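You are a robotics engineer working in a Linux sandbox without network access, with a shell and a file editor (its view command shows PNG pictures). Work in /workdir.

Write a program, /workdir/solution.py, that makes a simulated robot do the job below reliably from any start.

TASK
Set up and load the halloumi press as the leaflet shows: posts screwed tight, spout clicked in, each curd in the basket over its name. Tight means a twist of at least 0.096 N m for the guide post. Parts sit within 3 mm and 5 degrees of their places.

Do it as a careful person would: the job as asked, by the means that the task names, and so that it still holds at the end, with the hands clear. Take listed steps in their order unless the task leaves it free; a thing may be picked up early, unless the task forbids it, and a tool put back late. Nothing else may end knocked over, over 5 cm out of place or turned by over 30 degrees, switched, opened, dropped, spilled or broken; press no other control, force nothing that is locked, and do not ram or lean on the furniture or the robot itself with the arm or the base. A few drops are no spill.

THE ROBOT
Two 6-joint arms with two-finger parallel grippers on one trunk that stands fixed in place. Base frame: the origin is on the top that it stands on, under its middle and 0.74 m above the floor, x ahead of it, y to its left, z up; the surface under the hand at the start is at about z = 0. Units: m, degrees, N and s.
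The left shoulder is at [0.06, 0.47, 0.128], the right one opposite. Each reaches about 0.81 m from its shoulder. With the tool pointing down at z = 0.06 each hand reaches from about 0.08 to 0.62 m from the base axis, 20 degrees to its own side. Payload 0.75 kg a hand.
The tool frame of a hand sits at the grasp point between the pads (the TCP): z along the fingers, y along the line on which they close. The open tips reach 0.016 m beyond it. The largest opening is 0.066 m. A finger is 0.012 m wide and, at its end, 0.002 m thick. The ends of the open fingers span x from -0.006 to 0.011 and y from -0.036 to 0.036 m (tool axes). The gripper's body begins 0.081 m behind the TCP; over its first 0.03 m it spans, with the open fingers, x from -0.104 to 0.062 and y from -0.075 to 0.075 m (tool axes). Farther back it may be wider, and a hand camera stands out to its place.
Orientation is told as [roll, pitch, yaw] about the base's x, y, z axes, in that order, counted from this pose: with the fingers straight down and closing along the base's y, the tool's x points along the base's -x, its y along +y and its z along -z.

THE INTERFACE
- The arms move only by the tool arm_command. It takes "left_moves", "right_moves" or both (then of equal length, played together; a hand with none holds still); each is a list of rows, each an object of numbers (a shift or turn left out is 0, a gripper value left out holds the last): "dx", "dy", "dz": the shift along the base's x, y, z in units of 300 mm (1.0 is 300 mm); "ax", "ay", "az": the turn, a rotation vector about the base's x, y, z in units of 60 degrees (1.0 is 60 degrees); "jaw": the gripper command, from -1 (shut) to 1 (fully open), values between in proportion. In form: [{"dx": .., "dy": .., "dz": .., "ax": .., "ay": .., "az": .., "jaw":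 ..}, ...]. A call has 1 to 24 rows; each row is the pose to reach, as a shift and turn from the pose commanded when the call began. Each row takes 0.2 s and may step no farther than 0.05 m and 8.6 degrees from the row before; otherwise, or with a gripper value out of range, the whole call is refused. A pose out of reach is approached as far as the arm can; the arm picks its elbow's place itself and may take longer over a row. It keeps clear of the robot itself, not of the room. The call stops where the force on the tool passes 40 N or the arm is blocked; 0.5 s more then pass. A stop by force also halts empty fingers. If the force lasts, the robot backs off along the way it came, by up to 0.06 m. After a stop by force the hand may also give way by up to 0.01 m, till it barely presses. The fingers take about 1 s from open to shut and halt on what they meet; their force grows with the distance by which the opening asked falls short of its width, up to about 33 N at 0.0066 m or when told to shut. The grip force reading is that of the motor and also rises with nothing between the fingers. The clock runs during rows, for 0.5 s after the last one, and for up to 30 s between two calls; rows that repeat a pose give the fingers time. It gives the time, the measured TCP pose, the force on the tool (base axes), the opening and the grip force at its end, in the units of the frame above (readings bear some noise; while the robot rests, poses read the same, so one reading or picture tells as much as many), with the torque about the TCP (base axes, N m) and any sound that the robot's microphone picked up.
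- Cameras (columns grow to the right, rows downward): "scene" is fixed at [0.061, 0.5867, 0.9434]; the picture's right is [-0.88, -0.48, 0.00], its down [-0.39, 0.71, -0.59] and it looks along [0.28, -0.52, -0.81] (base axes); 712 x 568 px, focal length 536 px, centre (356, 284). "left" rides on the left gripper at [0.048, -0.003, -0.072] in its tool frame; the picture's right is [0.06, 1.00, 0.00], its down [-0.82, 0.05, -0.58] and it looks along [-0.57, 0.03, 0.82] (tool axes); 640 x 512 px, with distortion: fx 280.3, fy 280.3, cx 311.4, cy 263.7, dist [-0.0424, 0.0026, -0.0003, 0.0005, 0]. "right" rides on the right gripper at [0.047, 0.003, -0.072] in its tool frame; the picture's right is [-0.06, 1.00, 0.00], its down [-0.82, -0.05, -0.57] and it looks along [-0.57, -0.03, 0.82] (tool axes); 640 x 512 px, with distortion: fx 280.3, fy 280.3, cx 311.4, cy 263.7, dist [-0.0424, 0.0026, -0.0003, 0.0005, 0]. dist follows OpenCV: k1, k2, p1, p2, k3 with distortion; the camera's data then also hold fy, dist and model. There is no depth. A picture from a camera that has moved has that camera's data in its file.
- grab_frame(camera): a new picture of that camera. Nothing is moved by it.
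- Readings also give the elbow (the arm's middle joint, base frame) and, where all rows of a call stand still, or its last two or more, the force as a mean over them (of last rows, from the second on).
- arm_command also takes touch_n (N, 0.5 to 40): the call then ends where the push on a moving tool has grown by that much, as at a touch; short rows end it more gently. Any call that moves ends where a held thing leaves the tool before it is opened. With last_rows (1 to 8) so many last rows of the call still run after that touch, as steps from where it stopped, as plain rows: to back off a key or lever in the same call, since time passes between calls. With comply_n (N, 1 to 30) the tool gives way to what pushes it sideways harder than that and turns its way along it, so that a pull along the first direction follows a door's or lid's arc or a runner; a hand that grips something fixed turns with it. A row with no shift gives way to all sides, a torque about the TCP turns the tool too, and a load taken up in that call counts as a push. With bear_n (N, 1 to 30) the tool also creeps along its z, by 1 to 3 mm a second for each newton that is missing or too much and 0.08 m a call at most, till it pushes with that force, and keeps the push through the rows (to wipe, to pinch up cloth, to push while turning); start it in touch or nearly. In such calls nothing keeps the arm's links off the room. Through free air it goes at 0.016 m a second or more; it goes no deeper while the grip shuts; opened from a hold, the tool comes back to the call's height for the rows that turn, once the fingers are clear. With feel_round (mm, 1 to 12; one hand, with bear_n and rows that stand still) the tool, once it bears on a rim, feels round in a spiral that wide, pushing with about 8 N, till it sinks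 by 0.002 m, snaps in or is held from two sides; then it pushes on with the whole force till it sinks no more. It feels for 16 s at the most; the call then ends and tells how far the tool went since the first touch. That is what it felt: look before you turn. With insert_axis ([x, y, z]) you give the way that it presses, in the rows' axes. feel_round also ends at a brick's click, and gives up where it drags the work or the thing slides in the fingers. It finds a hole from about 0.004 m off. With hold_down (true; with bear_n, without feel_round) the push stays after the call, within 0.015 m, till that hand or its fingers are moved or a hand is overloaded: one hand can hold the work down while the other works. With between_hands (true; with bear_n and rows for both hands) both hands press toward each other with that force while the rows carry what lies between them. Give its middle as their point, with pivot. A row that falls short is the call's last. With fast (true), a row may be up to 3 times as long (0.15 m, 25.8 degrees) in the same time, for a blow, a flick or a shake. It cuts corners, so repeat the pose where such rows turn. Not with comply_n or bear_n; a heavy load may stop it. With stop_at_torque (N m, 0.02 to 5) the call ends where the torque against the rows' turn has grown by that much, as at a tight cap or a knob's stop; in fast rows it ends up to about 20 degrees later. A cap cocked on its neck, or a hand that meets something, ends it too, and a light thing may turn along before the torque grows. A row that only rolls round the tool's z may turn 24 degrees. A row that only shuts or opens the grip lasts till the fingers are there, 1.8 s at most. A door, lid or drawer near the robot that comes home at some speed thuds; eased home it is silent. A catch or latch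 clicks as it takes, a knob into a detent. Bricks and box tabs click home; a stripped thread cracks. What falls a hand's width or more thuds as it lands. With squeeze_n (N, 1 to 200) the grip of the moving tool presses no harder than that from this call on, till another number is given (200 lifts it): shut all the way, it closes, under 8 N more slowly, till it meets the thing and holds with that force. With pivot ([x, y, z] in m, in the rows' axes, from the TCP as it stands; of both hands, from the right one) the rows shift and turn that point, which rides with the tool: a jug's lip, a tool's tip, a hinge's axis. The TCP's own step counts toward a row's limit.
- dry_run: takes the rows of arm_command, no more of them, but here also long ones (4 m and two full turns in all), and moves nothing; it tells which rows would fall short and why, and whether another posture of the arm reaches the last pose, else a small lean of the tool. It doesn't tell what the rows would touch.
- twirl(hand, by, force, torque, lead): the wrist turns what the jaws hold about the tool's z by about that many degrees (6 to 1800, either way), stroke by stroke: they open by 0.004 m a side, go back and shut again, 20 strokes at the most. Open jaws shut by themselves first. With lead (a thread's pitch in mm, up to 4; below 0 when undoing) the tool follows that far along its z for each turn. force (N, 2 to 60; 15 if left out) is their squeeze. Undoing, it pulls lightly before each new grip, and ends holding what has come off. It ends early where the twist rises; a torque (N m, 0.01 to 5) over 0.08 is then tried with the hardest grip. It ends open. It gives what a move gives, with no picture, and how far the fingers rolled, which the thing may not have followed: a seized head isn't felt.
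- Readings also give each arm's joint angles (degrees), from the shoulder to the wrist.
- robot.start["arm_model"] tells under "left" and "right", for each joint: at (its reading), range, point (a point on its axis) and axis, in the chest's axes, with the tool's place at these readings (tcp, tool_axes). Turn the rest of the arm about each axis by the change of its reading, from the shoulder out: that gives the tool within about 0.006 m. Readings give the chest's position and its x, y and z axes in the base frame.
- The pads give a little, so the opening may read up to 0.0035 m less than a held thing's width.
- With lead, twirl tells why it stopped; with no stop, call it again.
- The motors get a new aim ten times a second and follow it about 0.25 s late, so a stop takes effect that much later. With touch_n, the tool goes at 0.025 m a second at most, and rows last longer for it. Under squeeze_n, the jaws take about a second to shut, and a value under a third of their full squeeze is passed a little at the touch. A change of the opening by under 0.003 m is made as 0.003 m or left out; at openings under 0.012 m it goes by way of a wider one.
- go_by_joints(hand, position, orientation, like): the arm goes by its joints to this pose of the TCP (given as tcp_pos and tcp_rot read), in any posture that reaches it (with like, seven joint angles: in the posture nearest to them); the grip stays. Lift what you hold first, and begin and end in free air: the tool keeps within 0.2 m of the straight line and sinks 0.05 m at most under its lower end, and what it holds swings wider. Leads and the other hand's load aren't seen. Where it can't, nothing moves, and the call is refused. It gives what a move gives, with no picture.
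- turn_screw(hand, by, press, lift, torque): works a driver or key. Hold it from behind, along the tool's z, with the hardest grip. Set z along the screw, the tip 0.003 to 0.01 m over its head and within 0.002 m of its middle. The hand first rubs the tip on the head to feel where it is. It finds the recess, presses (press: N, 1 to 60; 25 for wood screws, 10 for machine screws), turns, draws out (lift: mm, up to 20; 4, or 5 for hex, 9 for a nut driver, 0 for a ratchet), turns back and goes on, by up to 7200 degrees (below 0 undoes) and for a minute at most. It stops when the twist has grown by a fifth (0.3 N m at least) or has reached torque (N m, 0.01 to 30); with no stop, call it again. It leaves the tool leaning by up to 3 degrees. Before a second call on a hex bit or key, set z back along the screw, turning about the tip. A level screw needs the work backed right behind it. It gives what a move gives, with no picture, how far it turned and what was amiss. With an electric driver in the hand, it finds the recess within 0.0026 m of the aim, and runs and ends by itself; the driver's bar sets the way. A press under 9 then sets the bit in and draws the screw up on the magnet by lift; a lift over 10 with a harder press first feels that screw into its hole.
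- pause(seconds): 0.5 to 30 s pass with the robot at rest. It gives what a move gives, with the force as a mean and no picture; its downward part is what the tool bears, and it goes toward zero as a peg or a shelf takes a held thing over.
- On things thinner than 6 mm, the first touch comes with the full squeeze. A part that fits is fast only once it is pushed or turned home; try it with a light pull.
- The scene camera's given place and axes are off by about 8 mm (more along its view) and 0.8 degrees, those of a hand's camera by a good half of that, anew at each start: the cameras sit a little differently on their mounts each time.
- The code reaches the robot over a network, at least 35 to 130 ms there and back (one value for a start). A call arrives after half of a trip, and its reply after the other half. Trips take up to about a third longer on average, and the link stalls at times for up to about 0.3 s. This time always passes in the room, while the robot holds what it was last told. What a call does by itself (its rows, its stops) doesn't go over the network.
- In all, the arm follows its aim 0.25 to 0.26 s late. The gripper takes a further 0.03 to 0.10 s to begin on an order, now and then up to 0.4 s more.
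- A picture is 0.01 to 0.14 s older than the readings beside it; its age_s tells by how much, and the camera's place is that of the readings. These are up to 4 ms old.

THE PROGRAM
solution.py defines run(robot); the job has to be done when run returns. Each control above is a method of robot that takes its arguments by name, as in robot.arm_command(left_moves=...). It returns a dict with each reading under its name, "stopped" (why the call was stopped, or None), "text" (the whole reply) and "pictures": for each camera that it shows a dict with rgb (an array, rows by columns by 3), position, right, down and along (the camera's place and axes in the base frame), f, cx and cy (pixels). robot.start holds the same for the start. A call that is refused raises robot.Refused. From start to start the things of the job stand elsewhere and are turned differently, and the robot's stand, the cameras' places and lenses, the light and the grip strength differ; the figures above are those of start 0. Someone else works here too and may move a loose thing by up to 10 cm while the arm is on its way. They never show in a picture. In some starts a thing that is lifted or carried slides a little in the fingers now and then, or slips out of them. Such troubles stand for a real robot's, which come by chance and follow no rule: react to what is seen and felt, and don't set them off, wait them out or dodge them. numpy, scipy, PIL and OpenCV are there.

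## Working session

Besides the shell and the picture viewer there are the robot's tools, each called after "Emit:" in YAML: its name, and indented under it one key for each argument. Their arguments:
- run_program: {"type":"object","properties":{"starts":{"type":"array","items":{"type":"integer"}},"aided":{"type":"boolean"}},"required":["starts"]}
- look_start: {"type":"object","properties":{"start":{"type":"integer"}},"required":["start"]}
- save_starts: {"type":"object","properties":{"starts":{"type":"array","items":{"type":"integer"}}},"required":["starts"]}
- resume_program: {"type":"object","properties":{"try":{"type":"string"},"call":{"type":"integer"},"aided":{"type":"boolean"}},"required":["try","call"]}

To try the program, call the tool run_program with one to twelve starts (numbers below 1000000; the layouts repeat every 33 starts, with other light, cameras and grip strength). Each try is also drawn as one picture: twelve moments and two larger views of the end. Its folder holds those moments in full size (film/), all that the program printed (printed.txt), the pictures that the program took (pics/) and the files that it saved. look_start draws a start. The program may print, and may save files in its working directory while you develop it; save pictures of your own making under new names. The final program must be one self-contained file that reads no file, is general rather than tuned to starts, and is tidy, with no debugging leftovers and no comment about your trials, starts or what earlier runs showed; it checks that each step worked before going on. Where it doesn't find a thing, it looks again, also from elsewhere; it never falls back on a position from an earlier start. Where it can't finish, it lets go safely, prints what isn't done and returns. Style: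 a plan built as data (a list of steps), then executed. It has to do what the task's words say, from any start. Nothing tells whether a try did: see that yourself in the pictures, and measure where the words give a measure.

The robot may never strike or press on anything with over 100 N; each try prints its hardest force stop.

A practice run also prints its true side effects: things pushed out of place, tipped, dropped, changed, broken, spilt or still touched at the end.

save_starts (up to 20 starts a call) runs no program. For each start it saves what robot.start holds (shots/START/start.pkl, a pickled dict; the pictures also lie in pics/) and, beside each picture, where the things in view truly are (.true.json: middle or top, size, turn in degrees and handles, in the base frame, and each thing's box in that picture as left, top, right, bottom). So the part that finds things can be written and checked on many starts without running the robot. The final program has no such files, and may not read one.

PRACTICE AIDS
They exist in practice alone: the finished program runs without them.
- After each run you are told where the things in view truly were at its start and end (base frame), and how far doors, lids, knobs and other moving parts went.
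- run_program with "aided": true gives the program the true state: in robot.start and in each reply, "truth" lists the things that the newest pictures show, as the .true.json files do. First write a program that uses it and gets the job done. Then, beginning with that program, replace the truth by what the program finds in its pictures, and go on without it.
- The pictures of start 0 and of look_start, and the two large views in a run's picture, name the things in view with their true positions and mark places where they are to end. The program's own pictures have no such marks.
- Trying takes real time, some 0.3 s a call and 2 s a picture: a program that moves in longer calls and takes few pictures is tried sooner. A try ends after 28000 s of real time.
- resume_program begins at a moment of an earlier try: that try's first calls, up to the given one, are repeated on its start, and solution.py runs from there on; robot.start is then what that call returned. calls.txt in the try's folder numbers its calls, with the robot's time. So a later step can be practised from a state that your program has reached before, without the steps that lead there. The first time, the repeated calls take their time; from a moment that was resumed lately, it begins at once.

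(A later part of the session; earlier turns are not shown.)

Emit:
run_program:
  starts: [22,23,25,26,27,29,30,31]

```text
start 22: the program ran to its end; ended at 3757 s after 1481 calls; force stops 0; side effects: none; picture: runs/030_start22/film.png
truly, at the start (base frame, m): draining board middle [0.458, -0.052, 0.048], turned -88.0 degrees; whey cup middle [0.306, -0.156, 0.023], turned -102.0 degrees; rush basket middle [0.237, 0.375, 0.018], turned 54.0 degrees; plain curd middle [0.22, -0.318, 0.026], turned -13.0 degrees; curd follower middle [0.125, 0.258, 0.015], turned -67.0 degrees; rush basket middle [0.355, 0.265, 0.018], turned 31.0 degrees; mint curd middle [0.474, -0.384, 0.022], turned -99.0 degrees; curd follower middle [0.242, 0.263, 0.015], turned 77.0 degrees; rush basket middle [0.304, 0.175, 0.018], turned 180.0 degrees; plain curd middle [0.657, -0.325, 0.022], turned -93.0 degrees; curd follower middle [0.447, 0.218, 0.015], turned 57.0 degrees; rush basket middle [0.478, 0.33, 0.018], turned 61.0 degrees; chilli curd middle [0.348, -0.344, 0.025], turned -60.0 degrees; curd follower middle [0.534, 0.18, 0.015], turned 8.0 degrees; press beam middle [0.205, -0.056, 0.028], turned 81.0 degrees; press weight middle [0.27, -0.481, 0.015], turned 30.0 degrees
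truly, at the end (base frame, m): draining board middle [0.46, -0.051, 0.048], turned -87.0 degrees; whey cup middle [0.395, -0.054, 0.031], turned -69.0 degrees; rush basket middle [0.505, -0.147, 0.103], turned -77.0 degrees; plain curd middle [0.5, -0.082, 0.111], turned -113.0 degrees; curd follower middle [0.504, -0.147, 0.148], turned 176.0 degrees; rush basket middle [0.5, -0.082, 0.103], turned -55.0 degrees; mint curd middle [0.498, -0.015, 0.111], turned -170.0 degrees; curd follower middle [0.5, -0.081, 0.148], turned 126.0 degrees; rush basket middle [0.495, 0.05, 0.103], turned 154.0 degrees; plain curd middle [0.493, 0.05, 0.111], turned -89.0 degrees; curd follower middle [0.493, 0.051, 0.148], turned 121.0 degrees; rush basket middle [0.498, -0.015, 0.103], turned -25.0 degrees; chilli curd middle [0.505, -0.147, 0.111], turned 4.0 degrees; curd follower middle [0.496, -0.015, 0.148], turned 29.0 degrees; press beam middle [0.499, -0.048, 0.19], turned 94.0 degrees; press weight middle [0.504, -0.114, 0.194], turned -11.0 degrees
[475] TROUBLE step 3 the spout doesn't click in
[947] TROUBLE step 10 the curd doesn't sit in its place
[1113] TROUBLE step 13 the follower isn't where it was
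[1480] DONE

start 23: the program ran to its end; ended at 3642 s after 1427 calls; force stops 0; side effects: none; picture: runs/030_start23/film.png
truly, at the start (base frame, m): draining board middle [0.336, -0.01, 0.048], turned -91.0 degrees; whey cup middle [0.031, -0.237, 0.023], turned -161.0 degrees; rush basket middle [-0.012, 0.241, 0.018], turned 6.0 degrees; plain curd middle [0.019, -0.319, 0.022], turned 167.0 degrees; curd follower middle [0.044, 0.097, 0.015], turned -177.0 degrees; rush basket middle [0.226, 0.251, 0.018], turned 141.0 degrees; mint curd middle [0.177, 0.034, 0.022], turned 0.0 degrees; curd follower middle [0.108, 0.33, 0.015], turned -151.0 degrees; rush basket middle [0.309, 0.254, 0.018], turned -90.0 degrees; plain curd middle [0.282, -0.328, 0.022], turned 44.0 degrees; curd follower middle [0.285, 0.425, 0.015], turned -46.0 degrees; rush basket middle [0.492, 0.283, 0.018], turned -42.0 degrees; chilli curd middle [0.368, -0.343, 0.022], turned -13.0 degrees; curd follower middle [0.367, 0.351, 0.015], turned -165.0 degrees; press beam middle [0.12, 0.0, 0.028], turned -90.0 degrees; press weight middle [0.457, -0.406, 0.015], turned -74.0 degrees
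truly, at the end (base frame, m): draining board middle [0.335, -0.011, 0.048], turned -91.0 degrees; whey cup middle [0.27, -0.01, 0.031], turned -26.0 degrees; rush basket middle [0.374, -0.045, 0.103], turned 140.0 degrees; plain curd middle [0.374, -0.045, 0.111], turned 62.0 degrees; curd follower middle [0.374, -0.044, 0.148], turned 33.0 degrees; rush basket middle [0.374, 0.023, 0.103], turned -127.0 degrees; mint curd middle [0.375, 0.021, 0.111], turned 104.0 degrees; curd follower middle [0.372, -0.11, 0.148], turned -4.0 degrees; rush basket middle [0.374, -0.112, 0.103], turned -60.0 degrees; plain curd middle [0.377, 0.087, 0.111], turned 149.0 degrees; curd follower middle [0.376, 0.021, 0.148], turned 14.0 degrees; rush basket middle [0.376, 0.087, 0.103], turned -12.0 degrees; chilli curd middle [0.373, -0.111, 0.111], turned 17.0 degrees; curd follower middle [0.377, 0.087, 0.148], turned -105.0 degrees; press beam middle [0.375, -0.011, 0.19], turned -91.0 degrees; press weight middle [0.377, 0.055, 0.194], turned -120.0 degrees
[878] TROUBLE step 10 the curd doesn't sit in its place
[1170] TROUBLE step 15 the follower isn't where it was
[1425] DONE

start 25: the program ran to its end; ended at 4973 s after 1898 calls; force stops 0; side effects: none; picture: runs/030_start25/film.png
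truly, at the start (base frame, m): draining board middle [0.461, 0.053, 0.048], turned -87.0 degrees; whey cup middle [0.288, -0.054, 0.023], turned -71.0 degrees; rush basket middle [0.128, 0.163, 0.018], turned -18.0 degrees; plain curd middle [0.424, -0.388, 0.022], turned -121.0 degrees; curd follower middle [0.302, 0.32, 0.015], turned -134.0 degrees; rush basket middle [0.426, 0.466, 0.018], turned 98.0 degrees; mint curd middle [0.512, -0.408, 0.022], turned 176.0 degrees; curd follower middle [0.307, 0.422, 0.015], turned -161.0 degrees; rush basket middle [0.482, 0.311, 0.018], turned -170.0 degrees; plain curd middle [0.329, -0.3, 0.022], turned -68.0 degrees; curd follower middle [0.623, 0.474, 0.015], turned -101.0 degrees; rush basket middle [0.599, 0.309, 0.018], turned 1.0 degrees; chilli curd middle [0.647, -0.294, 0.022], turned -164.0 degrees; curd follower middle [0.624, 0.394, 0.015], turned -174.0 degrees; press beam middle [0.21, 0.087, 0.028], turned -91.0 degrees; press weight middle [0.464, -0.28, 0.015], turned -17.0 degrees
truly, at the end (base frame, m): draining board middle [0.459, 0.052, 0.048], turned -88.0 degrees; whey cup middle [0.393, 0.05, 0.031], turned -38.0 degrees; rush basket middle [0.5, 0.021, 0.103], turned -103.0 degrees; plain curd middle [0.499, 0.021, 0.111], turned -45.0 degrees; curd follower middle [0.496, 0.087, 0.148], turned -87.0 degrees; rush basket middle [0.496, 0.087, 0.103], turned -23.0 degrees; mint curd middle [0.496, 0.086, 0.111], turned 117.0 degrees; curd follower middle [0.494, 0.154, 0.148], turned -159.0 degrees; rush basket middle [0.494, 0.153, 0.103], turned -68.0 degrees; plain curd middle [0.494, 0.153, 0.111], turned -141.0 degrees; curd follower middle [0.498, 0.022, 0.148], turned -84.0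 degrees; rush basket middle [0.501, -0.044, 0.103], turned 2.0 degrees; chilli curd middle [0.501, -0.043, 0.111], turned 168.0 degrees; curd follower middle [0.501, -0.043, 0.148], turned 172.0 degrees; press beam middle [0.497, 0.054, 0.19], turned -88.0 degrees; press weight middle [0.494, 0.12, 0.194], turned 61.0 degrees
[417] TROUBLE step 2 the cup isn't where it was
[902] TROUBLE step 9 the curd doesn't sit in its place
[1241] TROUBLE step 13 the follower doesn't sit in its place
[1412] TROUBLE step 15 the follower doesn't sit in its place
[1477] TROUBLE step 15 the follower doesn't sit in its place
[1549] TROUBLE step 15 the follower doesn't sit in its place
[1622] TROUBLE step 15 the follower doesn't sit in its place
[1896] DONE

start 26: the program ran to its end; ended at 4127 s after 1688 calls; force stops 0; side effects: none; picture: runs/030_start26/film.png
truly, at the start (base frame, m): draining board middle [0.421, 0.05, 0.048], turned -90.0 degrees; whey cup middle [0.26, -0.007, 0.023], turned -49.0 degrees; rush basket middle [0.417, 0.31, 0.018], turned -48.0 degrees; plain curd middle [0.248, -0.095, 0.022], turned 123.0 degrees; curd follower middle [0.294, 0.389, 0.015], turned -90.0 degrees; rush basket middle [0.526, 0.313, 0.018], turned 86.0 degrees; mint curd middle [0.509, -0.29, 0.022], turned -166.0 degrees; curd follower middle [0.244, 0.18, 0.015], turned 48.0 degrees; rush basket middle [0.182, 0.36, 0.018], turned 39.0 degrees; plain curd middle [0.442, -0.425, 0.022], turned -81.0 degrees; curd follower middle [0.419, 0.459, 0.015], turned -179.0 degrees; rush basket middle [0.328, 0.498, 0.018], turned -51.0 degrees; chilli curd middle [0.206, -0.314, 0.022], turned -12.0 degrees; curd follower middle [0.645, 0.361, 0.015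], turned -132.0 degrees; press beam middle [0.117, 0.06, 0.028], turned -87.0 degrees; press weight middle [0.147, -0.204, 0.015], turned -29.0 degrees
truly, at the end (base frame, m): draining board middle [0.422, 0.05, 0.048], turned -92.0 degrees; whey cup middle [0.356, 0.053, 0.031], turned 69.0 degrees; rush basket middle [0.463, 0.081, 0.103], turned -21.0 degrees; plain curd middle [0.465, 0.147, 0.111], turned -105.0 degrees; curd follower middle [0.466, 0.148, 0.148], turned -32.0 degrees; rush basket middle [0.46, 0.015, 0.103], turned 144.0 degrees; mint curd middle [0.463, 0.081, 0.111], turned -78.0 degrees; curd follower middle [0.46, 0.016, 0.148], turned 121.0 degrees; rush basket middle [0.459, -0.05, 0.103], turned 142.0 degrees; plain curd middle [0.46, 0.015, 0.111], turned -129.0 degrees; curd follower middle [0.462, 0.082, 0.148], turned -122.0 degrees; rush basket middle [0.466, 0.147, 0.103], turned 38.0 degrees; chilli curd middle [0.458, -0.05, 0.111], turned 74.0 degrees; curd follower middle [0.456, -0.051, 0.148], turned -135.0 degrees; press beam middle [0.462, 0.049, 0.19], turned -92.0 degrees; press weight middle [0.463, 0.115, 0.194], turned -2.0 degrees
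[556] TROUBLE step 3 the spout doesn't go down into its place
[618] TROUBLE step 3 the left arm was stopped: it is held up
[1197] TROUBLE step 11 the curd doesn't sit in its place
[1686] DONE

start 27: the program ran to its end; ended at 3535 s after 1393 calls; force stops 0; side effects: none; picture: runs/030_start27/film.png
truly, at the start (base frame, m): draining board middle [0.431, 0.091, 0.048], turned -90.0 degrees; whey cup middle [0.281, -0.024, 0.023], turned -84.0 degrees; rush basket middle [0.277, 0.238, 0.018], turned -110.0 degrees; plain curd middle [0.603, -0.261, 0.022], turned -128.0 degrees; curd follower middle [0.35, 0.518, 0.015], turned -30.0 degrees; rush basket middle [0.479, 0.461, 0.018], turned -64.0 degrees; mint curd middle [0.376, -0.343, 0.022], turned 101.0 degrees; curd follower middle [0.328, 0.346, 0.015], turned -171.0 degrees; rush basket middle [0.511, 0.345, 0.018], turned 92.0 degrees; plain curd middle [0.236, -0.129, 0.028], turned 163.0 degrees; curd follower middle [0.226, 0.426, 0.015], turned 89.0 degrees; rush basket middle [0.604, 0.355, 0.018], turned 81.0 degrees; chilli curd middle [0.382, -0.149, 0.028], turned 159.0 degrees; curd follower middle [0.642, 0.437, 0.015], turned 2.0 degrees; press beam middle [0.196, 0.109, 0.028], turned -93.0 degrees; press weight middle [0.16, -0.215, 0.015], turned -121.0 degrees
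truly, at the end (base frame, m): draining board middle [0.43, 0.092, 0.048], turned -90.0 degrees; whey cup middle [0.365, 0.091, 0.031], turned -69.0 degrees; rush basket middle [0.47, 0.126, 0.103], turned 159.0 degrees; plain curd middle [0.47, 0.059, 0.111], turned -52.0 degrees; curd follower middle [0.47, 0.192, 0.148], turned -14.0 degrees; rush basket middle [0.471, 0.191, 0.103], turned -64.0 degrees; mint curd middle [0.469, 0.124, 0.111], turned 56.0 degrees; curd follower middle [0.469, 0.125, 0.148], turned 54.0 degrees; rush basket middle [0.47, 0.059, 0.103], turned 77.0 degrees; plain curd middle [0.47, 0.191, 0.111], turned -49.0 degrees; curd follower middle [0.47, -0.006, 0.148], turned -106.0 degrees; rush basket middle [0.471, -0.008, 0.103], turned 64.0 degrees; chilli curd middle [0.47, -0.006, 0.111], turned 115.0 degrees; curd follower middle [0.469, 0.059, 0.148], turned -88.0 degrees; press beam middle [0.469, 0.092, 0.19], turned 91.0 degrees; press weight middle [0.468, 0.158, 0.194], turned -30.0 degrees
[400] TROUBLE step 2 the cup isn't where it was
[787] TROUBLE step 8 the curd doesn't sit in its place
[1391] DONE

start 29: the program ran to its end; ended at 3984 s after 1566 calls; force stops 0; side effects: none; picture: runs/030_start29/film.png
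truly, at the start (base frame, m): draining board middle [0.371, 0.0, 0.048], turned -90.0 degrees; whey cup middle [0.178, -0.043, 0.023], turned -171.0 degrees; rush basket middle [0.056, 0.281, 0.018], turned 131.0 degrees; plain curd middle [0.474, -0.489, 0.022], turned -156.0 degrees; curd follower middle [0.185, 0.101, 0.015], turned 98.0 degrees; rush basket middle [0.31, 0.237, 0.018], turned 33.0 degrees; mint curd middle [0.195, -0.145, 0.022], turned 9.0 degrees; curd follower middle [0.594, 0.336, 0.015], turned -20.0 degrees; rush basket middle [0.263, 0.342, 0.018], turned 95.0 degrees; plain curd middle [0.293, -0.467, 0.022], turned 166.0 degrees; curd follower middle [0.193, 0.189, 0.015], turned -173.0 degrees; rush basket middle [0.433, 0.239, 0.018], turned 168.0 degrees; chilli curd middle [0.403, -0.373, 0.022], turned -31.0 degrees; curd follower middle [0.391, 0.364, 0.015], turned -51.0 degrees; press beam middle [0.091, -0.023, 0.028], turned 86.0 degrees; press weight middle [0.08, -0.251, 0.015], turned 174.0 degrees
truly, at the end (base frame, m): draining board middle [0.371, 0.0, 0.048], turned -90.0 degrees; whey cup middle [0.304, 0.0, 0.031], turned 23.0 degrees; rush basket middle [0.41, -0.1, 0.103], turned -94.0 degrees; plain curd middle [0.41, 0.098, 0.111], turned 8.0 degrees; curd follower middle [0.411, 0.098, 0.148], turned -52.0 degrees; rush basket middle [0.41, 0.033, 0.103], turned -42.0 degrees; mint curd middle [0.411, 0.033, 0.111], turned 23.0 degrees; curd follower middle [0.41, -0.101, 0.148], turned -111.0 degrees; rush basket middle [0.41, 0.098, 0.103], turned 95.0 degrees; plain curd middle [0.411, -0.033, 0.111], turned 106.0 degrees; curd follower middle [0.411, -0.034, 0.148], turned 97.0 degrees; rush basket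 middle [0.41, -0.034, 0.103], turned -178.0 degrees; chilli curd middle [0.41, -0.1, 0.111], turned -121.0 degrees; curd follower middle [0.41, 0.033, 0.148], turned 8.0 degrees; press beam middle [0.411, 0.0, 0.19], turned -90.0 degrees; press weight middle [0.411, -0.067, 0.194], turned -126.0 degrees
[747] TROUBLE step 8 the curd doesn't sit in its place
[1281] TROUBLE step 16 the right arm was stopped: it is held up
[1439] TROUBLE step 17 the right arm was stopped: it is held up
[1564] DONE

start 30: the program ran to its end; ended at 3528 s after 1385 calls; force stops 0; side effects: none; picture: runs/030_start30/film.png
truly, at the start (base frame, m): draining board middle [0.439, 0.049, 0.048], turned -89.0 degrees; whey cup middle [0.287, -0.092, 0.023], turned -97.0 degrees; rush basket middle [0.196, 0.285, 0.018], turned -47.0 degrees; plain curd middle [0.164, -0.171, 0.022], turned -81.0 degrees; curd follower middle [0.338, 0.328, 0.015], turned -141.0 degrees; rush basket middle [0.542, 0.445, 0.018], turned -50.0 degrees; mint curd middle [0.147, 0.198, 0.022], turned 177.0 degrees; curd follower middle [0.38, 0.465, 0.015], turned 65.0 degrees; rush basket middle [0.476, 0.288, 0.018], turned 59.0 degrees; plain curd middle [0.398, -0.458, 0.022], turned 95.0 degrees; curd follower middle [0.201, 0.414, 0.015], turned 159.0 degrees; rush basket middle [0.644, 0.337, 0.018], turned -73.0 degrees; chilli curd middle [0.431, -0.188, 0.028], turned 52.0 degrees; curd follower middle [0.296, 0.421, 0.015], turned 43.0 degrees; press beam middle [0.22, 0.05, 0.028], turned -90.0 degrees; press weight middle [0.121, 0.035, 0.015], turned -101.0 degrees
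truly, at the end (base frame, m): draining board middle [0.439, 0.051, 0.048], turned -89.0 degrees; whey cup middle [0.374, 0.049, 0.031], turned -66.0 degrees; rush basket middle [0.477, 0.084, 0.103], turned -1.0 degrees; plain curd middle [0.477, 0.149, 0.111], turned 25.0 degrees; curd follower middle [0.478, 0.018, 0.148], turned -66.0 degrees; rush basket middle [0.477, 0.151, 0.103], turned -48.0 degrees; mint curd middle [0.478, 0.086, 0.111], turned -63.0 degrees; curd follower middle [0.476, 0.087, 0.148], turned 126.0 degrees; rush basket middle [0.48, -0.046, 0.103], turned 74.0 degrees; plain curd middle [0.479, 0.018, 0.111], turned 36.0 degrees; curd follower middle [0.48, -0.047, 0.148], turned -6.0 degrees; rush basket middle [0.479, 0.018, 0.103], turned -102.0 degrees; chilli curd middle [0.48, -0.046, 0.111], turned -142.0 degrees; curd follower middle [0.476, 0.151, 0.148], turned 59.0 degrees; press beam middle [0.478, 0.051, 0.19], turned -89.0 degrees; press weight middle [0.477, 0.117, 0.194], turned -9.0 degrees
[1383] DONE

start 31: the program ran to its end; ended at 1062 s after 323 calls; force stops 0; side effects: none; picture: runs/030_start31/film.png
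truly, at the start (base frame, m): draining board middle [0.421, 0.0, 0.048], turned -90.0 degrees; whey cup middle [0.293, -0.141, 0.023], turned -95.0 degrees; rush basket middle [0.13, 0.265, 0.018], turned -73.0 degrees; plain curd middle [0.689, -0.282, 0.022], turned 29.0 degrees; curd follower middle [0.09, 0.048, 0.015], turned -49.0 degrees; rush basket middle [0.285, 0.254, 0.018], turned 168.0 degrees; mint curd middle [0.337, -0.447, 0.022], turned 167.0 degrees; curd follower middle [0.414, 0.382, 0.015], turned -143.0 degrees; rush basket middle [0.5, 0.293, 0.018], turned 116.0 degrees; plain curd middle [0.615, -0.308, 0.022], turned -93.0 degrees; curd follower middle [0.704, 0.321, 0.015], turned 166.0 degrees; rush basket middle [0.579, 0.425, 0.018], turned 64.0 degrees; chilli curd middle [0.237, -0.372, 0.022], turned 13.0 degrees; curd follower middle [0.411, 0.28, 0.015], turned 26.0 degrees; press beam middle [0.225, 0.012, 0.028], turned -89.0 degrees; press weight middle [0.461, -0.431, 0.015], turned -43.0 degrees
truly, at the end (base frame, m): draining board middle [0.419, 0.001, 0.048], turned -89.0 degrees; whey cup middle [0.293, -0.141, 0.023], turned -95.0 degrees; rush basket middle [0.13, 0.265, 0.018], turned -73.0 degrees; plain curd middle [0.689, -0.282, 0.022], turned 29.0 degrees; curd follower middle [0.09, 0.048, 0.015], turned -49.0 degrees; rush basket middle [0.285, 0.254, 0.018], turned 168.0 degrees; mint curd middle [0.337, -0.447, 0.022], turned 167.0 degrees; rush basket middle [0.5, 0.293, 0.018], turned 116.0 degrees; plain curd middle [0.615, -0.308, 0.022], turned -93.0 degrees; curd follower middle [0.704, 0.321, 0.015], turned 166.0 degrees; rush basket middle [0.579, 0.425, 0.018], turned 64.0 degrees; chilli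 curd middle [0.237, -0.372, 0.022], turned 13.0 degrees; curd follower middle [0.411, 0.28, 0.015], turned 26.0 degrees; press beam middle [0.225, 0.012, 0.028], turned -89.0 degrees; press weight middle [0.461, -0.431, 0.015], turned -43.0 degrees; press weight middle [0.646, -0.487, 0.015], turned 21.0 degrees
[213] TROUBLE step 1 no hand can bring the post to its place
[225] TROUBLE step 1 no hand can bring the post to its place
[237] TROUBLE step 1 no hand can bring the post to its place
[249] TROUBLE step 1 no hand can bring the post to its place
[261] TROUBLE step 1 no hand can bring the post to its place
[273] TROUBLE step 1 no hand can bring the post to its place
[285] TROUBLE step 1 no hand can bring the post to its place
[297] TROUBLE step 1 no hand can bring the post to its place
[309] TROUBLE step 1 no hand can bring the post to its place
[321] TROUBLE step 1 no hand can bring the post to its place
[321] GIVEN UP 1 no hand can bring the post to its place
```

```bash
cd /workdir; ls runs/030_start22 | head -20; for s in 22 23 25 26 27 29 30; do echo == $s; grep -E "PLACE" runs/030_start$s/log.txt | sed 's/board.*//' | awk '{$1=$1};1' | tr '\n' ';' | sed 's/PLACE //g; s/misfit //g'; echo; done
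```

```text
calls.txt
film
film.png
fits.pkl
log.txt
ov
pics
printed.txt
solution.py
survey.pkl
== 22
[219] post [-0.1 -0.4 -0.1 0.4 -0.1 0. ] 0.10;[367] post [-0.4 0. -0.7 -0. -0.2 -0. ] 0.26;[411] cup [0.5 0.5 0.3 0. 0.1 0. ] 0.20;[560] spout [ 0.3 0.2 0.4 0.5 -0.3 -0. ] 0.16;[604] basket [ 0.2 0.4 -0.9 -0. 0.2 0. ] 0.33;[648] basket [ 0.5 -0.3 -0.9 -0. 0.1 0. ] 0.35;[688] basket [-0.4 -0.1 -0.9 -0.1 0. 0. ] 0.32;[748] basket [-0.1 -0.4 -0.6 -0. 0.2 0. ] 0.25;[764] basket [ 0.4 0.3 -0.9 0. 0.1 -0. ] 0.33;[807] curd [ 0.6 -0.3 -0. -0. -0.1 -0. ] 0.22;[820] basket [ 0.3 0. -0.6 0. 0.2 0. ] 0.23;[869] curd [ 0.5 -0.2 0. -0.1 0.1 0. ] 0.17;[877] basket [-0.5 -0.1 -0.7 0. 0.2 0. ] 0.29;[925] curd [-1.7 -2. 0.1 -0. -0.2 -0. ] 0.88;[947] curd [-1.7 -2.2 -0.1 0. -0.2 -0. ] 0.93;[1001] curd [-1.4 -1.2 -0.1 -0.1 -0. -0. ] 0.62;[1005] basket [ 0.1 -0.2 -1. 0. 0.1 -0. ] 0.35;[1046] curd [-0.4 0.7 -0.3 -0.1 0. 0. ] 0.28;[1055] curd [ 0.5 -0.3 0.1 -0. -0.1 -0. ] 0.20;[1092] follower [ 0.6 -0.2 0. 0. -0.1 0. ] 0.21;[1106] curd [ 0.5 -0.3 -0.1 -0. -0.1 -0. ] 0.20;[1158] curd [ 0.6 -0.3 -0.1 -0.1 0. 0. ] 0.22;[1198] follower [-1. 0.2 -0.1 -0. -0.1 0. ] 0.34;[1212] curd [-1.4 -1.3 -0. -0.2 -0.1 0. ] 0.63;[1251] follower [-1.4 -0. -0.2 -0. -0.2 -0. ] 0.47;[1259] curd [-0.4 0.6 -0.8 -0.1 0.1 -0. ] 0.35;[1298] follower [-1.2 1.1 -0.4 0.1 -0.4 -0. ] 0.56;[1312] follower [ 0.6 -0.2 -0.2 0.1 -0.2 -0. ] 0.23;[1323] follower [-1.1 0.3 -0.2 -0.1 -0.2 -0. ] 0.40;[1335] follower [-1.4 0.2 -0.1 -0. -0.2 -0. ] 0.47;[1347] follower [-1.3 1.2 -0.3 0. -0.2 -0. ] 0.59;[1393] beam [ 0.5 -0.2 -1. 0.2 -0.2 0. ] 0.34;[1439] weight [ 0.6 -0.2 -0.3 0.1 -0.3 0. ] 0.18;[1480] weight [ 1. 0.4 -0.5 0.3 0.1 -0. ] 0.30;
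== 23
[221] post [-0.5 0.5 0.2 -0.5 -0.2 -0. ] 0.18;[373] post [-0.1 -0.9 -0.6 0.8 0.2 0. ] 0.29;[416] cup [-0.1 0.2 -0.2 0.2 -0.3 -0. ] 0.08;[513] spout [ 0.6 0.1 -0.9 0.4 -0.1 -0.1] 0.33;[554] basket [ 0.3 0.1 -0.2 0.1 0.1 -0. ] 0.14;[594] basket [-0.2 -0.7 -0.3 -0. 0.2 -0. ] 0.28;[636] basket [-0.2 -0.1 -0.7 0.2 0.3 0. ] 0.26;[675] basket [ 0.3 -1.5 -0.9 0.1 0. -0. ] 0.60;[689] basket [ 0.5 0.1 -0.2 -0. 0.2 -0. ] 0.18;[735] curd [ 0.1 -0.3 1. -0.2 -0.1 -0. ] 0.34;[747] basket [ 0.2 -0.8 -0.4 0. 0.1 -0. ] 0.30;[798] curd [-0.4 -0.1 0.2 0.4 -0.1 -0. ] 0.14;[814] basket [-0.1 -0.2 -0.8 0. 0.2 -0. ] 0.28;[860] curd [-1.3 -2. 0.3 0.3 -0.1 0. ] 0.79;[878] curd [-0.9 -2.1 0. 0.3 -0.2 0. ] 0.77;[939] curd [-0.8 0.1 -0.1 0.1 0. -0. ] 0.27;[954] basket [-0.2 -1.6 -1. 0.2 -0. 0. ] 0.64;[1000] curd [-0.5 -0.5 -0. 0.1 -0.2 0. ] 0.23;[1014] curd [ 0.3 -0.1 0.8 0. -0.2 0. ] 0.29;[1053] follower [ 0.6 0.2 0.4 0.2 -0.2 -0. ] 0.25;[1066] curd [-0.6 -0.5 0.4 0.3 0.1 -0. ] 0.29;[1101] follower [ 0.1 0.3 -0.3 0.2 -0. 0. ] 0.13;[1112] curd [-0.8 -0.1 0.7 0.2 0. -0. ] 0.35;[1152] follower [-1.1 0.5 0.2 0.2 -0.3 0. ] 0.40;[1163] curd [-0.4 -0.7 -0.1 0.1 0. 0. ] 0.28;[1222] curd [-0.5 -0.9 -0.3 0.2 0.2 0. ] 0.34;[1259] follower [-1. 1.1 -0.3 0. -0.5 0. ] 0.50;[1265] follower [ 1. 0.6 0.2 0.3 -0.1 0. ] 0.41;[1272] follower [-0. 0.1 0.3 0.3 -0. 0. ] 0.09;[1282] follower [-0.9 0.2 0.3 0.5 -0.2 0. ] 0.31;[1294] follower [-0.8 0.9 -0.3 0.2 -0.4 0. ] 0.40;[1336] beam [-1.7 0.6 -1.2 0.1 -0.8 -0. ] 0.58;[1382] weight [ 1.7 1. 0.6 0.2 -0.2 0. ] 0.50;[1425] weight [-1.5 -0.9 0.6 -0.1 -0. -0. ] 0.46;
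== 25
[239] post [ 0.4 0. -0.2 0.4 0.1 -0. ] 0.11;[410] post [ 0.4 -0.5 -0.9 0.3 0.2 0. ] 0.34;[510] cup [ 0.1 0.6 -0.4 -0.2 0.1 0. ] 0.19;[568] spout [ 0.2 0.2 -0.2 0.3 -0.2 0. ] 0.10;[607] basket [ 0.6 -1. -0.8 0.1 0.2 -0. ] 0.48;[647] basket [-1. 0.2 -1.2 0. 0.2 -0. ] 0.52;[691] basket [ 0.4 -0.2 -1.3 0. 0.3 -0. ] 0.44;[731] basket [-0.3 0.8 -1.8 0. 0.2 -0. ] 0.65;[747] basket [ 0.6 -1.1 -1. -0. 0.2 0. ] 0.51;[817] curd [ 0.2 -0.1 -0.5 0. -0. -0. ] 0.20;[833] basket [-1. 0.2 -1.4 0. 0.2 0. ] 0.56;[885] curd [-1.5 -1.9 -0.8 0.1 -0. -0. ] 0.86;[902] curd [-1.7 -1.8 -0.7 -0. 0.2 -0. ] 0.86;[964] curd [-0.8 -1. -0.6 -0. -0. -0. ] 0.48;[980] basket [ 0.1 -0.2 -1.3 -0. 0.3 -0. ] 0.44;[1020] curd [-0.1 -0.8 -0.8 -0. -0. -0. ] 0.39;[1030] basket [-0.1 0.7 -1.9 -0. 0.2 -0. ] 0.68;[1100] curd [-1.1 1.7 -1.2 -0.1 0. -0. ] 0.78;[1122] curd [-1. 1.6 -1.2 0. -0.1 -0. ] 0.74;[1136] curd [-0.1 -0.3 -0.4 0.2 -0.1 0. ] 0.16;[1174] follower [ 0.2 -0. -0.4 0.1 0. 0. ] 0.16;[1186] curd [-0.8 -1. -0.7 -0. -0. 0. ] 0.48;[1223] follower [-2.1 -0.4 -0.9 0.1 0. 0. ] 0.79;[1241] follower [-2.1 -0.4 -0.9 0.3 0. 0. ] 0.76;[1289] follower [-0.8 -0.3 -0.9 0.2 0. -0. ] 0.42;[1299] curd [-0.2 -0.8 -0.9 -0.1 0.1 0. ] 0.40;[1337] follower [-1.2 0.4 -1.2 0.2 0.1 0. ] 0.56;[1352] curd [-1.1 1.8 -1.3 0.1 -0.1 -0. ] 0.81;[1391] follower [-1.6 1.9 -1.3 0.2 0.1 -0. ] 0.91;[1412] follower [-1.4 1.7 -0.9 0.1 -0.1 -0. ] 0.79;[1461] follower [-1.4 1.7 -1.5 0.1 0.1 -0. ] 0.88;[1477] follower [-1.2 1.8 -1.2 0.3 0.1 -0. ] 0.84;[1529] follower [-0.7 2.3 -1.4 0.1 -0.1 -0. ] 0.93;[1549] follower [-0.6 2.4 -1.1 -0. -0.2 -0. ] 0.92;[1600] follower [-0.8 3.2 -1.3 0.3 -0.3 0. ] 1.17;[1622] follower [-0.6 3.2 -1.2 0.3 -0.1 0. ] 1.15;[1675] follower [-0.6 1.7 -1.4 0.1 -0.1 -0. ] 0.75;[1689] follower [ 0.1 -0.1 -0.7 0.2 0. 0.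 ] 0.23;[1701] follower [-0.8 -0.4 -1. 0.2 0. 0. ] 0.44;[1711] follower [-1. 0.5 -1.3 0.3 0.1 0. ] 0.57;[1721] follower [-0.1 1.6 -0.8 0.2 -0.1 0. ] 0.60;[1773] beam [-0.1 -0.9 -0.7 0. 0.4 0. ] 0.32;[1850] weight [ 0.1 -0.6 -0.6 0.2 -0.2 -0. ] 0.25;[1896] weight [ 0.3 0.3 -1.5 0.3 0. 0. ] 0.49;
== 26
[240] post [ 0.6 1.9 0.2 -1.9 1.2 0. ] 0.47;[406] post [-0.5 -0.5 -0.1 0.3 0.2 -0. ] 0.18;[441] cup [-0.7 0.1 -0.4 0.1 -0.2 -0. ] 0.22;[708] spout [ 0.5 -0.1 -0.1 0.2 -0.7 -0.3] 0.14;[754] basket [ 0.8 -0.4 -0.5 0. 0.2 -0. ] 0.34;[807] basket [ 0.2 -0.6 -0.6 0. 0.1 -0. ] 0.31;[857] basket [-0.1 -0.7 -0.8 0.1 0.2 -0. ] 0.36;[892] basket [ 0.4 -0.7 -1.3 0. 0.2 0. ] 0.51;[907] basket [ 0.7 -0.3 -0.4 0.1 0.2 -0. ] 0.30;[962] curd [ 0.7 -0.6 0.2 0.1 -0.2 0. ] 0.31;[976] basket [ 0.3 -0.6 -0.4 0.1 0.1 0. ] 0.27;[1030] curd [-0.1 -0.9 0.2 0. 0. -0. ] 0.31;[1046] basket [-0. -0.8 -1.1 -0. 0.1 -0. ] 0.44;[1090] curd [-0.3 -1.1 0. 0. -0.1 -0. ] 0.38;[1101] basket [ 0.7 -0.9 -1.3 0.1 -0.1 0. ] 0.55;[1174] curd [ 2.3 -1.2 -0.5 0.2 -0.1 0. ] 0.87;[1197] curd [ 2.4 -1.1 -0.2 0.1 -0.1 0. ] 0.88;[1265] curd [-0.3 -0.4 -0.1 0. -0.1 0. ] 0.16;[1278] curd [ 0.7 -0.5 0.4 0. -0.1 0. ] 0.32;[1315] follower [ 1.4 -1.1 0.6 0.3 -0.4 0. ] 0.62;[1326] curd [-0.2 -0.9 0.3 0.1 -0.1 0. ] 0.33;[1369] follower [-0.7 -0.4 0.2 0.1 -0.2 0. ] 0.29;[1377] curd [-0.2 -1.1 0.1 0.1 -0. 0. ] 0.37;[1414] follower [-0.8 -0.6 0.2 0.1 -0.2 -0. ] 0.35;[1429] curd [-0.2 -0.4 0. 0.1 -0.1 -0. ] 0.14;[1466] follower [-1.1 -0.3 -0.1 -0. -0.2 0. ] 0.37;[1477] follower [ 1.8 -1.1 0.2 0.1 -0.2 -0. ] 0.71;[1488] follower [-0.3 -0.5 0.2 0.1 -0.1 0. ] 0.21;[1498] follower [-0.7 -0.6 0.2 0.2 -0.2 0. ] 0.33;[1509] follower [-1. -0.1 0.1 0.1 -0.4 0. ] 0.32;[1562] beam [-0.2 -0.3 0.4 0.1 -0.1 0.2] 0.18;[1610] weight [-0.3 -0.8 0.4 0.2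 -0.1 -0. ] 0.23;[1686] weight [-0.1 0.1 0.6 0.1 -0.6 0. ] 0.19;
== 27
[229] post [ 0.3 -0.1 -1.1 -0.1 0.2 0. ] 0.37;[392] post [-0. -0.1 -0.2 0. 0.2 -0. ] 0.07;[472] cup [-0.2 -0.8 0.4 0.1 0.1 -0. ] 0.22;[522] spout [ 0.2 -0.4 0.7 -0.5 -0.4 -0.3] 0.27;[557] basket [ 1.7 -0.1 -1.6 0. 0.4 -0. ] 0.76;[576] basket [ 1.5 -0.3 -1.6 -0.1 0.4 -0. ] 0.75;[618] basket [-0.1 0.5 -1.2 -0.1 0.2 -0. ] 0.43;[661] basket [ 0.4 -0.1 -1.3 -0. 0.2 -0. ] 0.45;[704] basket [ 0.4 -1.2 -0.9 -0.1 0.3 0. ] 0.53;[716] basket [ 1.7 -0.2 -1.8 -0.1 0.3 0. ] 0.83;[762] curd [ 3. 1.5 -1.4 0.3 -0.4 -0. ] 1.19;[787] curd [ 2.7 1.5 -1.2 0.1 0.1 -0. ] 1.09;[832] curd [ 1. -0.7 -1.3 -0.3 0.1 -0. ] 0.61;[841] basket [-0. 0.5 -1.2 0. 0.2 -0. ] 0.44;[885] curd [-0.4 -1. -0.8 -0.2 -0.1 0. ] 0.43;[902] basket [ 0.4 -0.1 -1.3 0. 0.2 0. ] 0.46;[952] curd [ 0.3 -0.3 -0.5 -0.1 -0. 0. ] 0.23;[968] basket [ 0.4 -1.2 -0.9 -0. 0.1 0. ] 0.53;[1013] curd [ 0.2 0.6 -0.4 -0.2 0. -0. ] 0.26;[1021] curd [ 1.1 -0.7 -1. -0.3 0. -0. ] 0.56;[1056] follower [ 0.5 0.5 -1.2 0. 0.1 0. ] 0.46;[1067] curd [-0.4 -1. -0.6 -0.1 0. 0. ] 0.39;[1108] follower [-0.6 0.3 -0.9 -0. 0.2 -0. ] 0.38;[1120] curd [ 0.2 -0.3 -0.3 -0.1 0. -0. ] 0.16;[1159] follower [-1.2 0.2 -0.8 0.2 -0.1 -0. ] 0.48;[1170] curd [ 0.2 0.8 -0.6 -0.1 0. 0. ] 0.34;[1207] follower [-0. 1. -0.7 0. -0.1 -0. ] 0.41;[1218] follower [ 0.5 0.4 -1.1 -0. 0.2 -0. ] 0.42;[1226] follower [-0.3 0.3 -1.2 0.1 -0. 0. ] 0.41;[1234] follower [-1. -0. -0.5 0.1 0. 0. ] 0.38;[1247] follower [ 0.1 1.2 -0.9 -0.1 -0. -0. ] 0.52;[1300] beam [-0.3 -0.3 -1. -0.3 0.2 -0.3] 0.35;[1344] weight [-0.8 -0.3 -1.2 -0.1 -0.2 0. ] 0.46;[1391] weight [-0.9 -0.9 -0.7 -0.3 -0.1 0. ] 0.37;
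== 29
[214] post [-0.1 0.1 -0.5 0. -0.1 0. ] 0.17;[365] post [-0.6 -0.1 0. -0.1 -0.1 0. ] 0.13;[422] cup [-0.8 0.6 0.3 0.1 -0.2 -0. ] 0.25;[503] spout [ 0.2 -0.2 0. 0.1 0. -0.4] 0.08;[542] basket [ 0.3 0.5 -1.2 0. 0.1 -0. ] 0.44;[584] basket [ 0.1 0. -1.3 -0. -0. 0. ] 0.43;[627] basket [-0.1 -0.8 -1.2 0. -0.1 0. ] 0.48;[669] basket [ 0.3 -0.5 -1.1 0.3 -0. 0. ] 0.42;[684] basket [ 0.4 0.5 -1.2 0. 0.2 -0. ] 0.46;[728] curd [ 0. -2.5 -0.5 -0.1 -0. 0. ] 0.84;[747] curd [ 0.1 -2.2 -0.3 -0. -0. -0. ] 0.76;[811] curd [ 0. 0.3 -0.5 -0.3 0. -0. ] 0.20;[827] basket [ 0.3 0.2 -1.3 0. 0.1 0. ] 0.46;[874] curd [ 0.6 0.5 -0.5 0. 0.1 0. ] 0.31;[879] basket [-0.4 -0.7 -1. 0.1 0.1 0. ] 0.42;[935] curd [ 1. 0.1 -0.1 0.2 0.1 0. ] 0.33;[943] basket [ 0. -0.4 -0.8 0. 0.2 -0. ] 0.29;[999] curd [-0.1 -0.2 -0.1 -0.1 0. 0. ] 0.08;[1012] curd [-0.3 -0.1 -0.4 -0. -0.1 -0. ] 0.16;[1057] follower [-0.1 -0.1 -0.2 0.1 -0.1 0. ] 0.09;[1072] curd [ 0.5 0.5 -0.3 -0.1 -0. -0. ] 0.24;[1116] follower [-0.6 0.4 -0. 0.1 -0. -0. ] 0.24;[1128] curd [ 0.7 0. 0.3 0.1 0.1 -0. ] 0.25;[1163] follower [ 0.4 0.2 -0.4 -0. -0.2 -0. ] 0.21;[1177] curd [ 0.1 -0.2 -0.5 -0. 0.1 -0. ] 0.18;[1215] follower [-0. 0.8 -0.3 -0.2 -0.2 -0. ] 0.29;[1223] follower [-0.2 -0.3 -0.1 0.2 -0.1 -0. ] 0.13;[1231] follower [-0.7 0.5 -0.2 0.2 -0.1 -0. ] 0.27;[1244] follower [ 0.3 0.3 -0.2 -0. -0. -0. ] 0.16;[1257] follower [-0. 0.9 -0.4 -0.1 -0.2 -0. ] 0.34;[1317] follower [-0.2 -0.3 -0.1 0.2 -0.1 -0. ] 0.14;[1326] follower [-0.8 0.4 -0.1 0.2 -0.1 -0. ] 0.30;[1340] follower [ 0.3 0.3 -0.3 -0. -0.1 0. ] 0.17;[1351] follower [ 0. 0.9 -0.3 -0.1 -0.3 -0. ] 0.31;[1410] beam [-0.4 -0.2 -1.1 0. -0.5 -0.2] 0.37;[1523] weight [ 0.9 2. -1. 0. 0. -0. ] 0.61;[1564] weight [ 0.7 -0.5 -0.9 0.1 -0.2 -0. ] 0.36;
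== 30
[257] post [ 0.2 0.1 -0.6 0.1 0.1 0. ] 0.21;[432] post [-0.9 0.4 0.4 -0.5 -0.5 -0. ] 0.27;[476] cup [ 0.6 -0.5 -0.1 -0.2 0.5 -0. ] 0.18;[567] spout [ 0.2 0.2 0. 0.9 -0.4 0.4] 0.19;[609] basket [ 0. 1. -1.4 0.1 -0.1 0. ] 0.57;[643] basket [-0.4 -0.2 -1.1 0.2 0.1 0. ] 0.39;[681] basket [ 0.1 0.8 -1.2 -0.1 0.1 -0. ] 0.47;[722] basket [-0.2 0.6 -0.8 -0.1 -0.1 0. ] 0.34;[737] basket [-0. 0.9 -1.4 0.1 -0. -0. ] 0.57;[794] curd [ 0.7 -1.7 -0.6 -0.1 -0.2 -0. ] 0.65;[808] basket [-0.5 -0.1 -1.2 0. 0.2 -0. ] 0.44;[856] curd [ 0.3 1. -0.7 -0.1 -0.1 -0. ] 0.42;[870] basket [-0.3 0.5 -0.8 -0.2 0.2 -0. ] 0.34;[917] curd [-0.1 -0.2 -0.1 -0.1 0. 0. ] 0.08;[927] basket [-0.4 0.6 -0.4 -0.2 0.1 0. ] 0.27;[1004] curd [ 0.2 1.4 -0.1 -0.2 0.1 -0. ] 0.48;[1014] curd [ 0.7 -1.7 -0.4 -0.4 -0.2 0. ] 0.64;[1047] follower [ 0.8 -0.8 -0.7 0.1 -0. 0. ] 0.46;[1059] curd [ 0.1 1.2 -0.3 -0.2 0. -0. ] 0.41;[1095] follower [-0.8 1.2 -0.3 0. -0. 0. ] 0.49;[1109] curd [-0.2 -0.1 -0.2 -0. -0. 0. ] 0.09;[1146] follower [-1.5 0.2 -0.1 -0.1 -0. -0. ] 0.50;[1160] curd [ 0.2 1.4 -0.1 -0.3 -0.1 0. ] 0.48;[1194] follower [-0.9 1.4 -0.1 -0.1 -0.1 0. ] 0.56;[1206] follower [ 0.6 -0.7 -0.4 0.1 0.1 0. ] 0.35;[1215] follower [-0.9 1.2 -0.2 0.1 -0.2 -0. ] 0.52;[1226] follower [-1.5 0.1 -0.3 -0.1 0. -0. ] 0.50;[1237] follower [-0.8 1.6 -0.2 -0. -0.2 -0. ] 0.59;[1287] beam [-0.1 0. -0.8 -0.3 0.2 -0.2] 0.26;[1336] weight [ 0.2 -0.2 -0.6 0.1 -0.1 0. ] 0.20;[1383] weight [ 0.8 0.2 -0.6 0.1 -0. -0. ] 0.27;
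```

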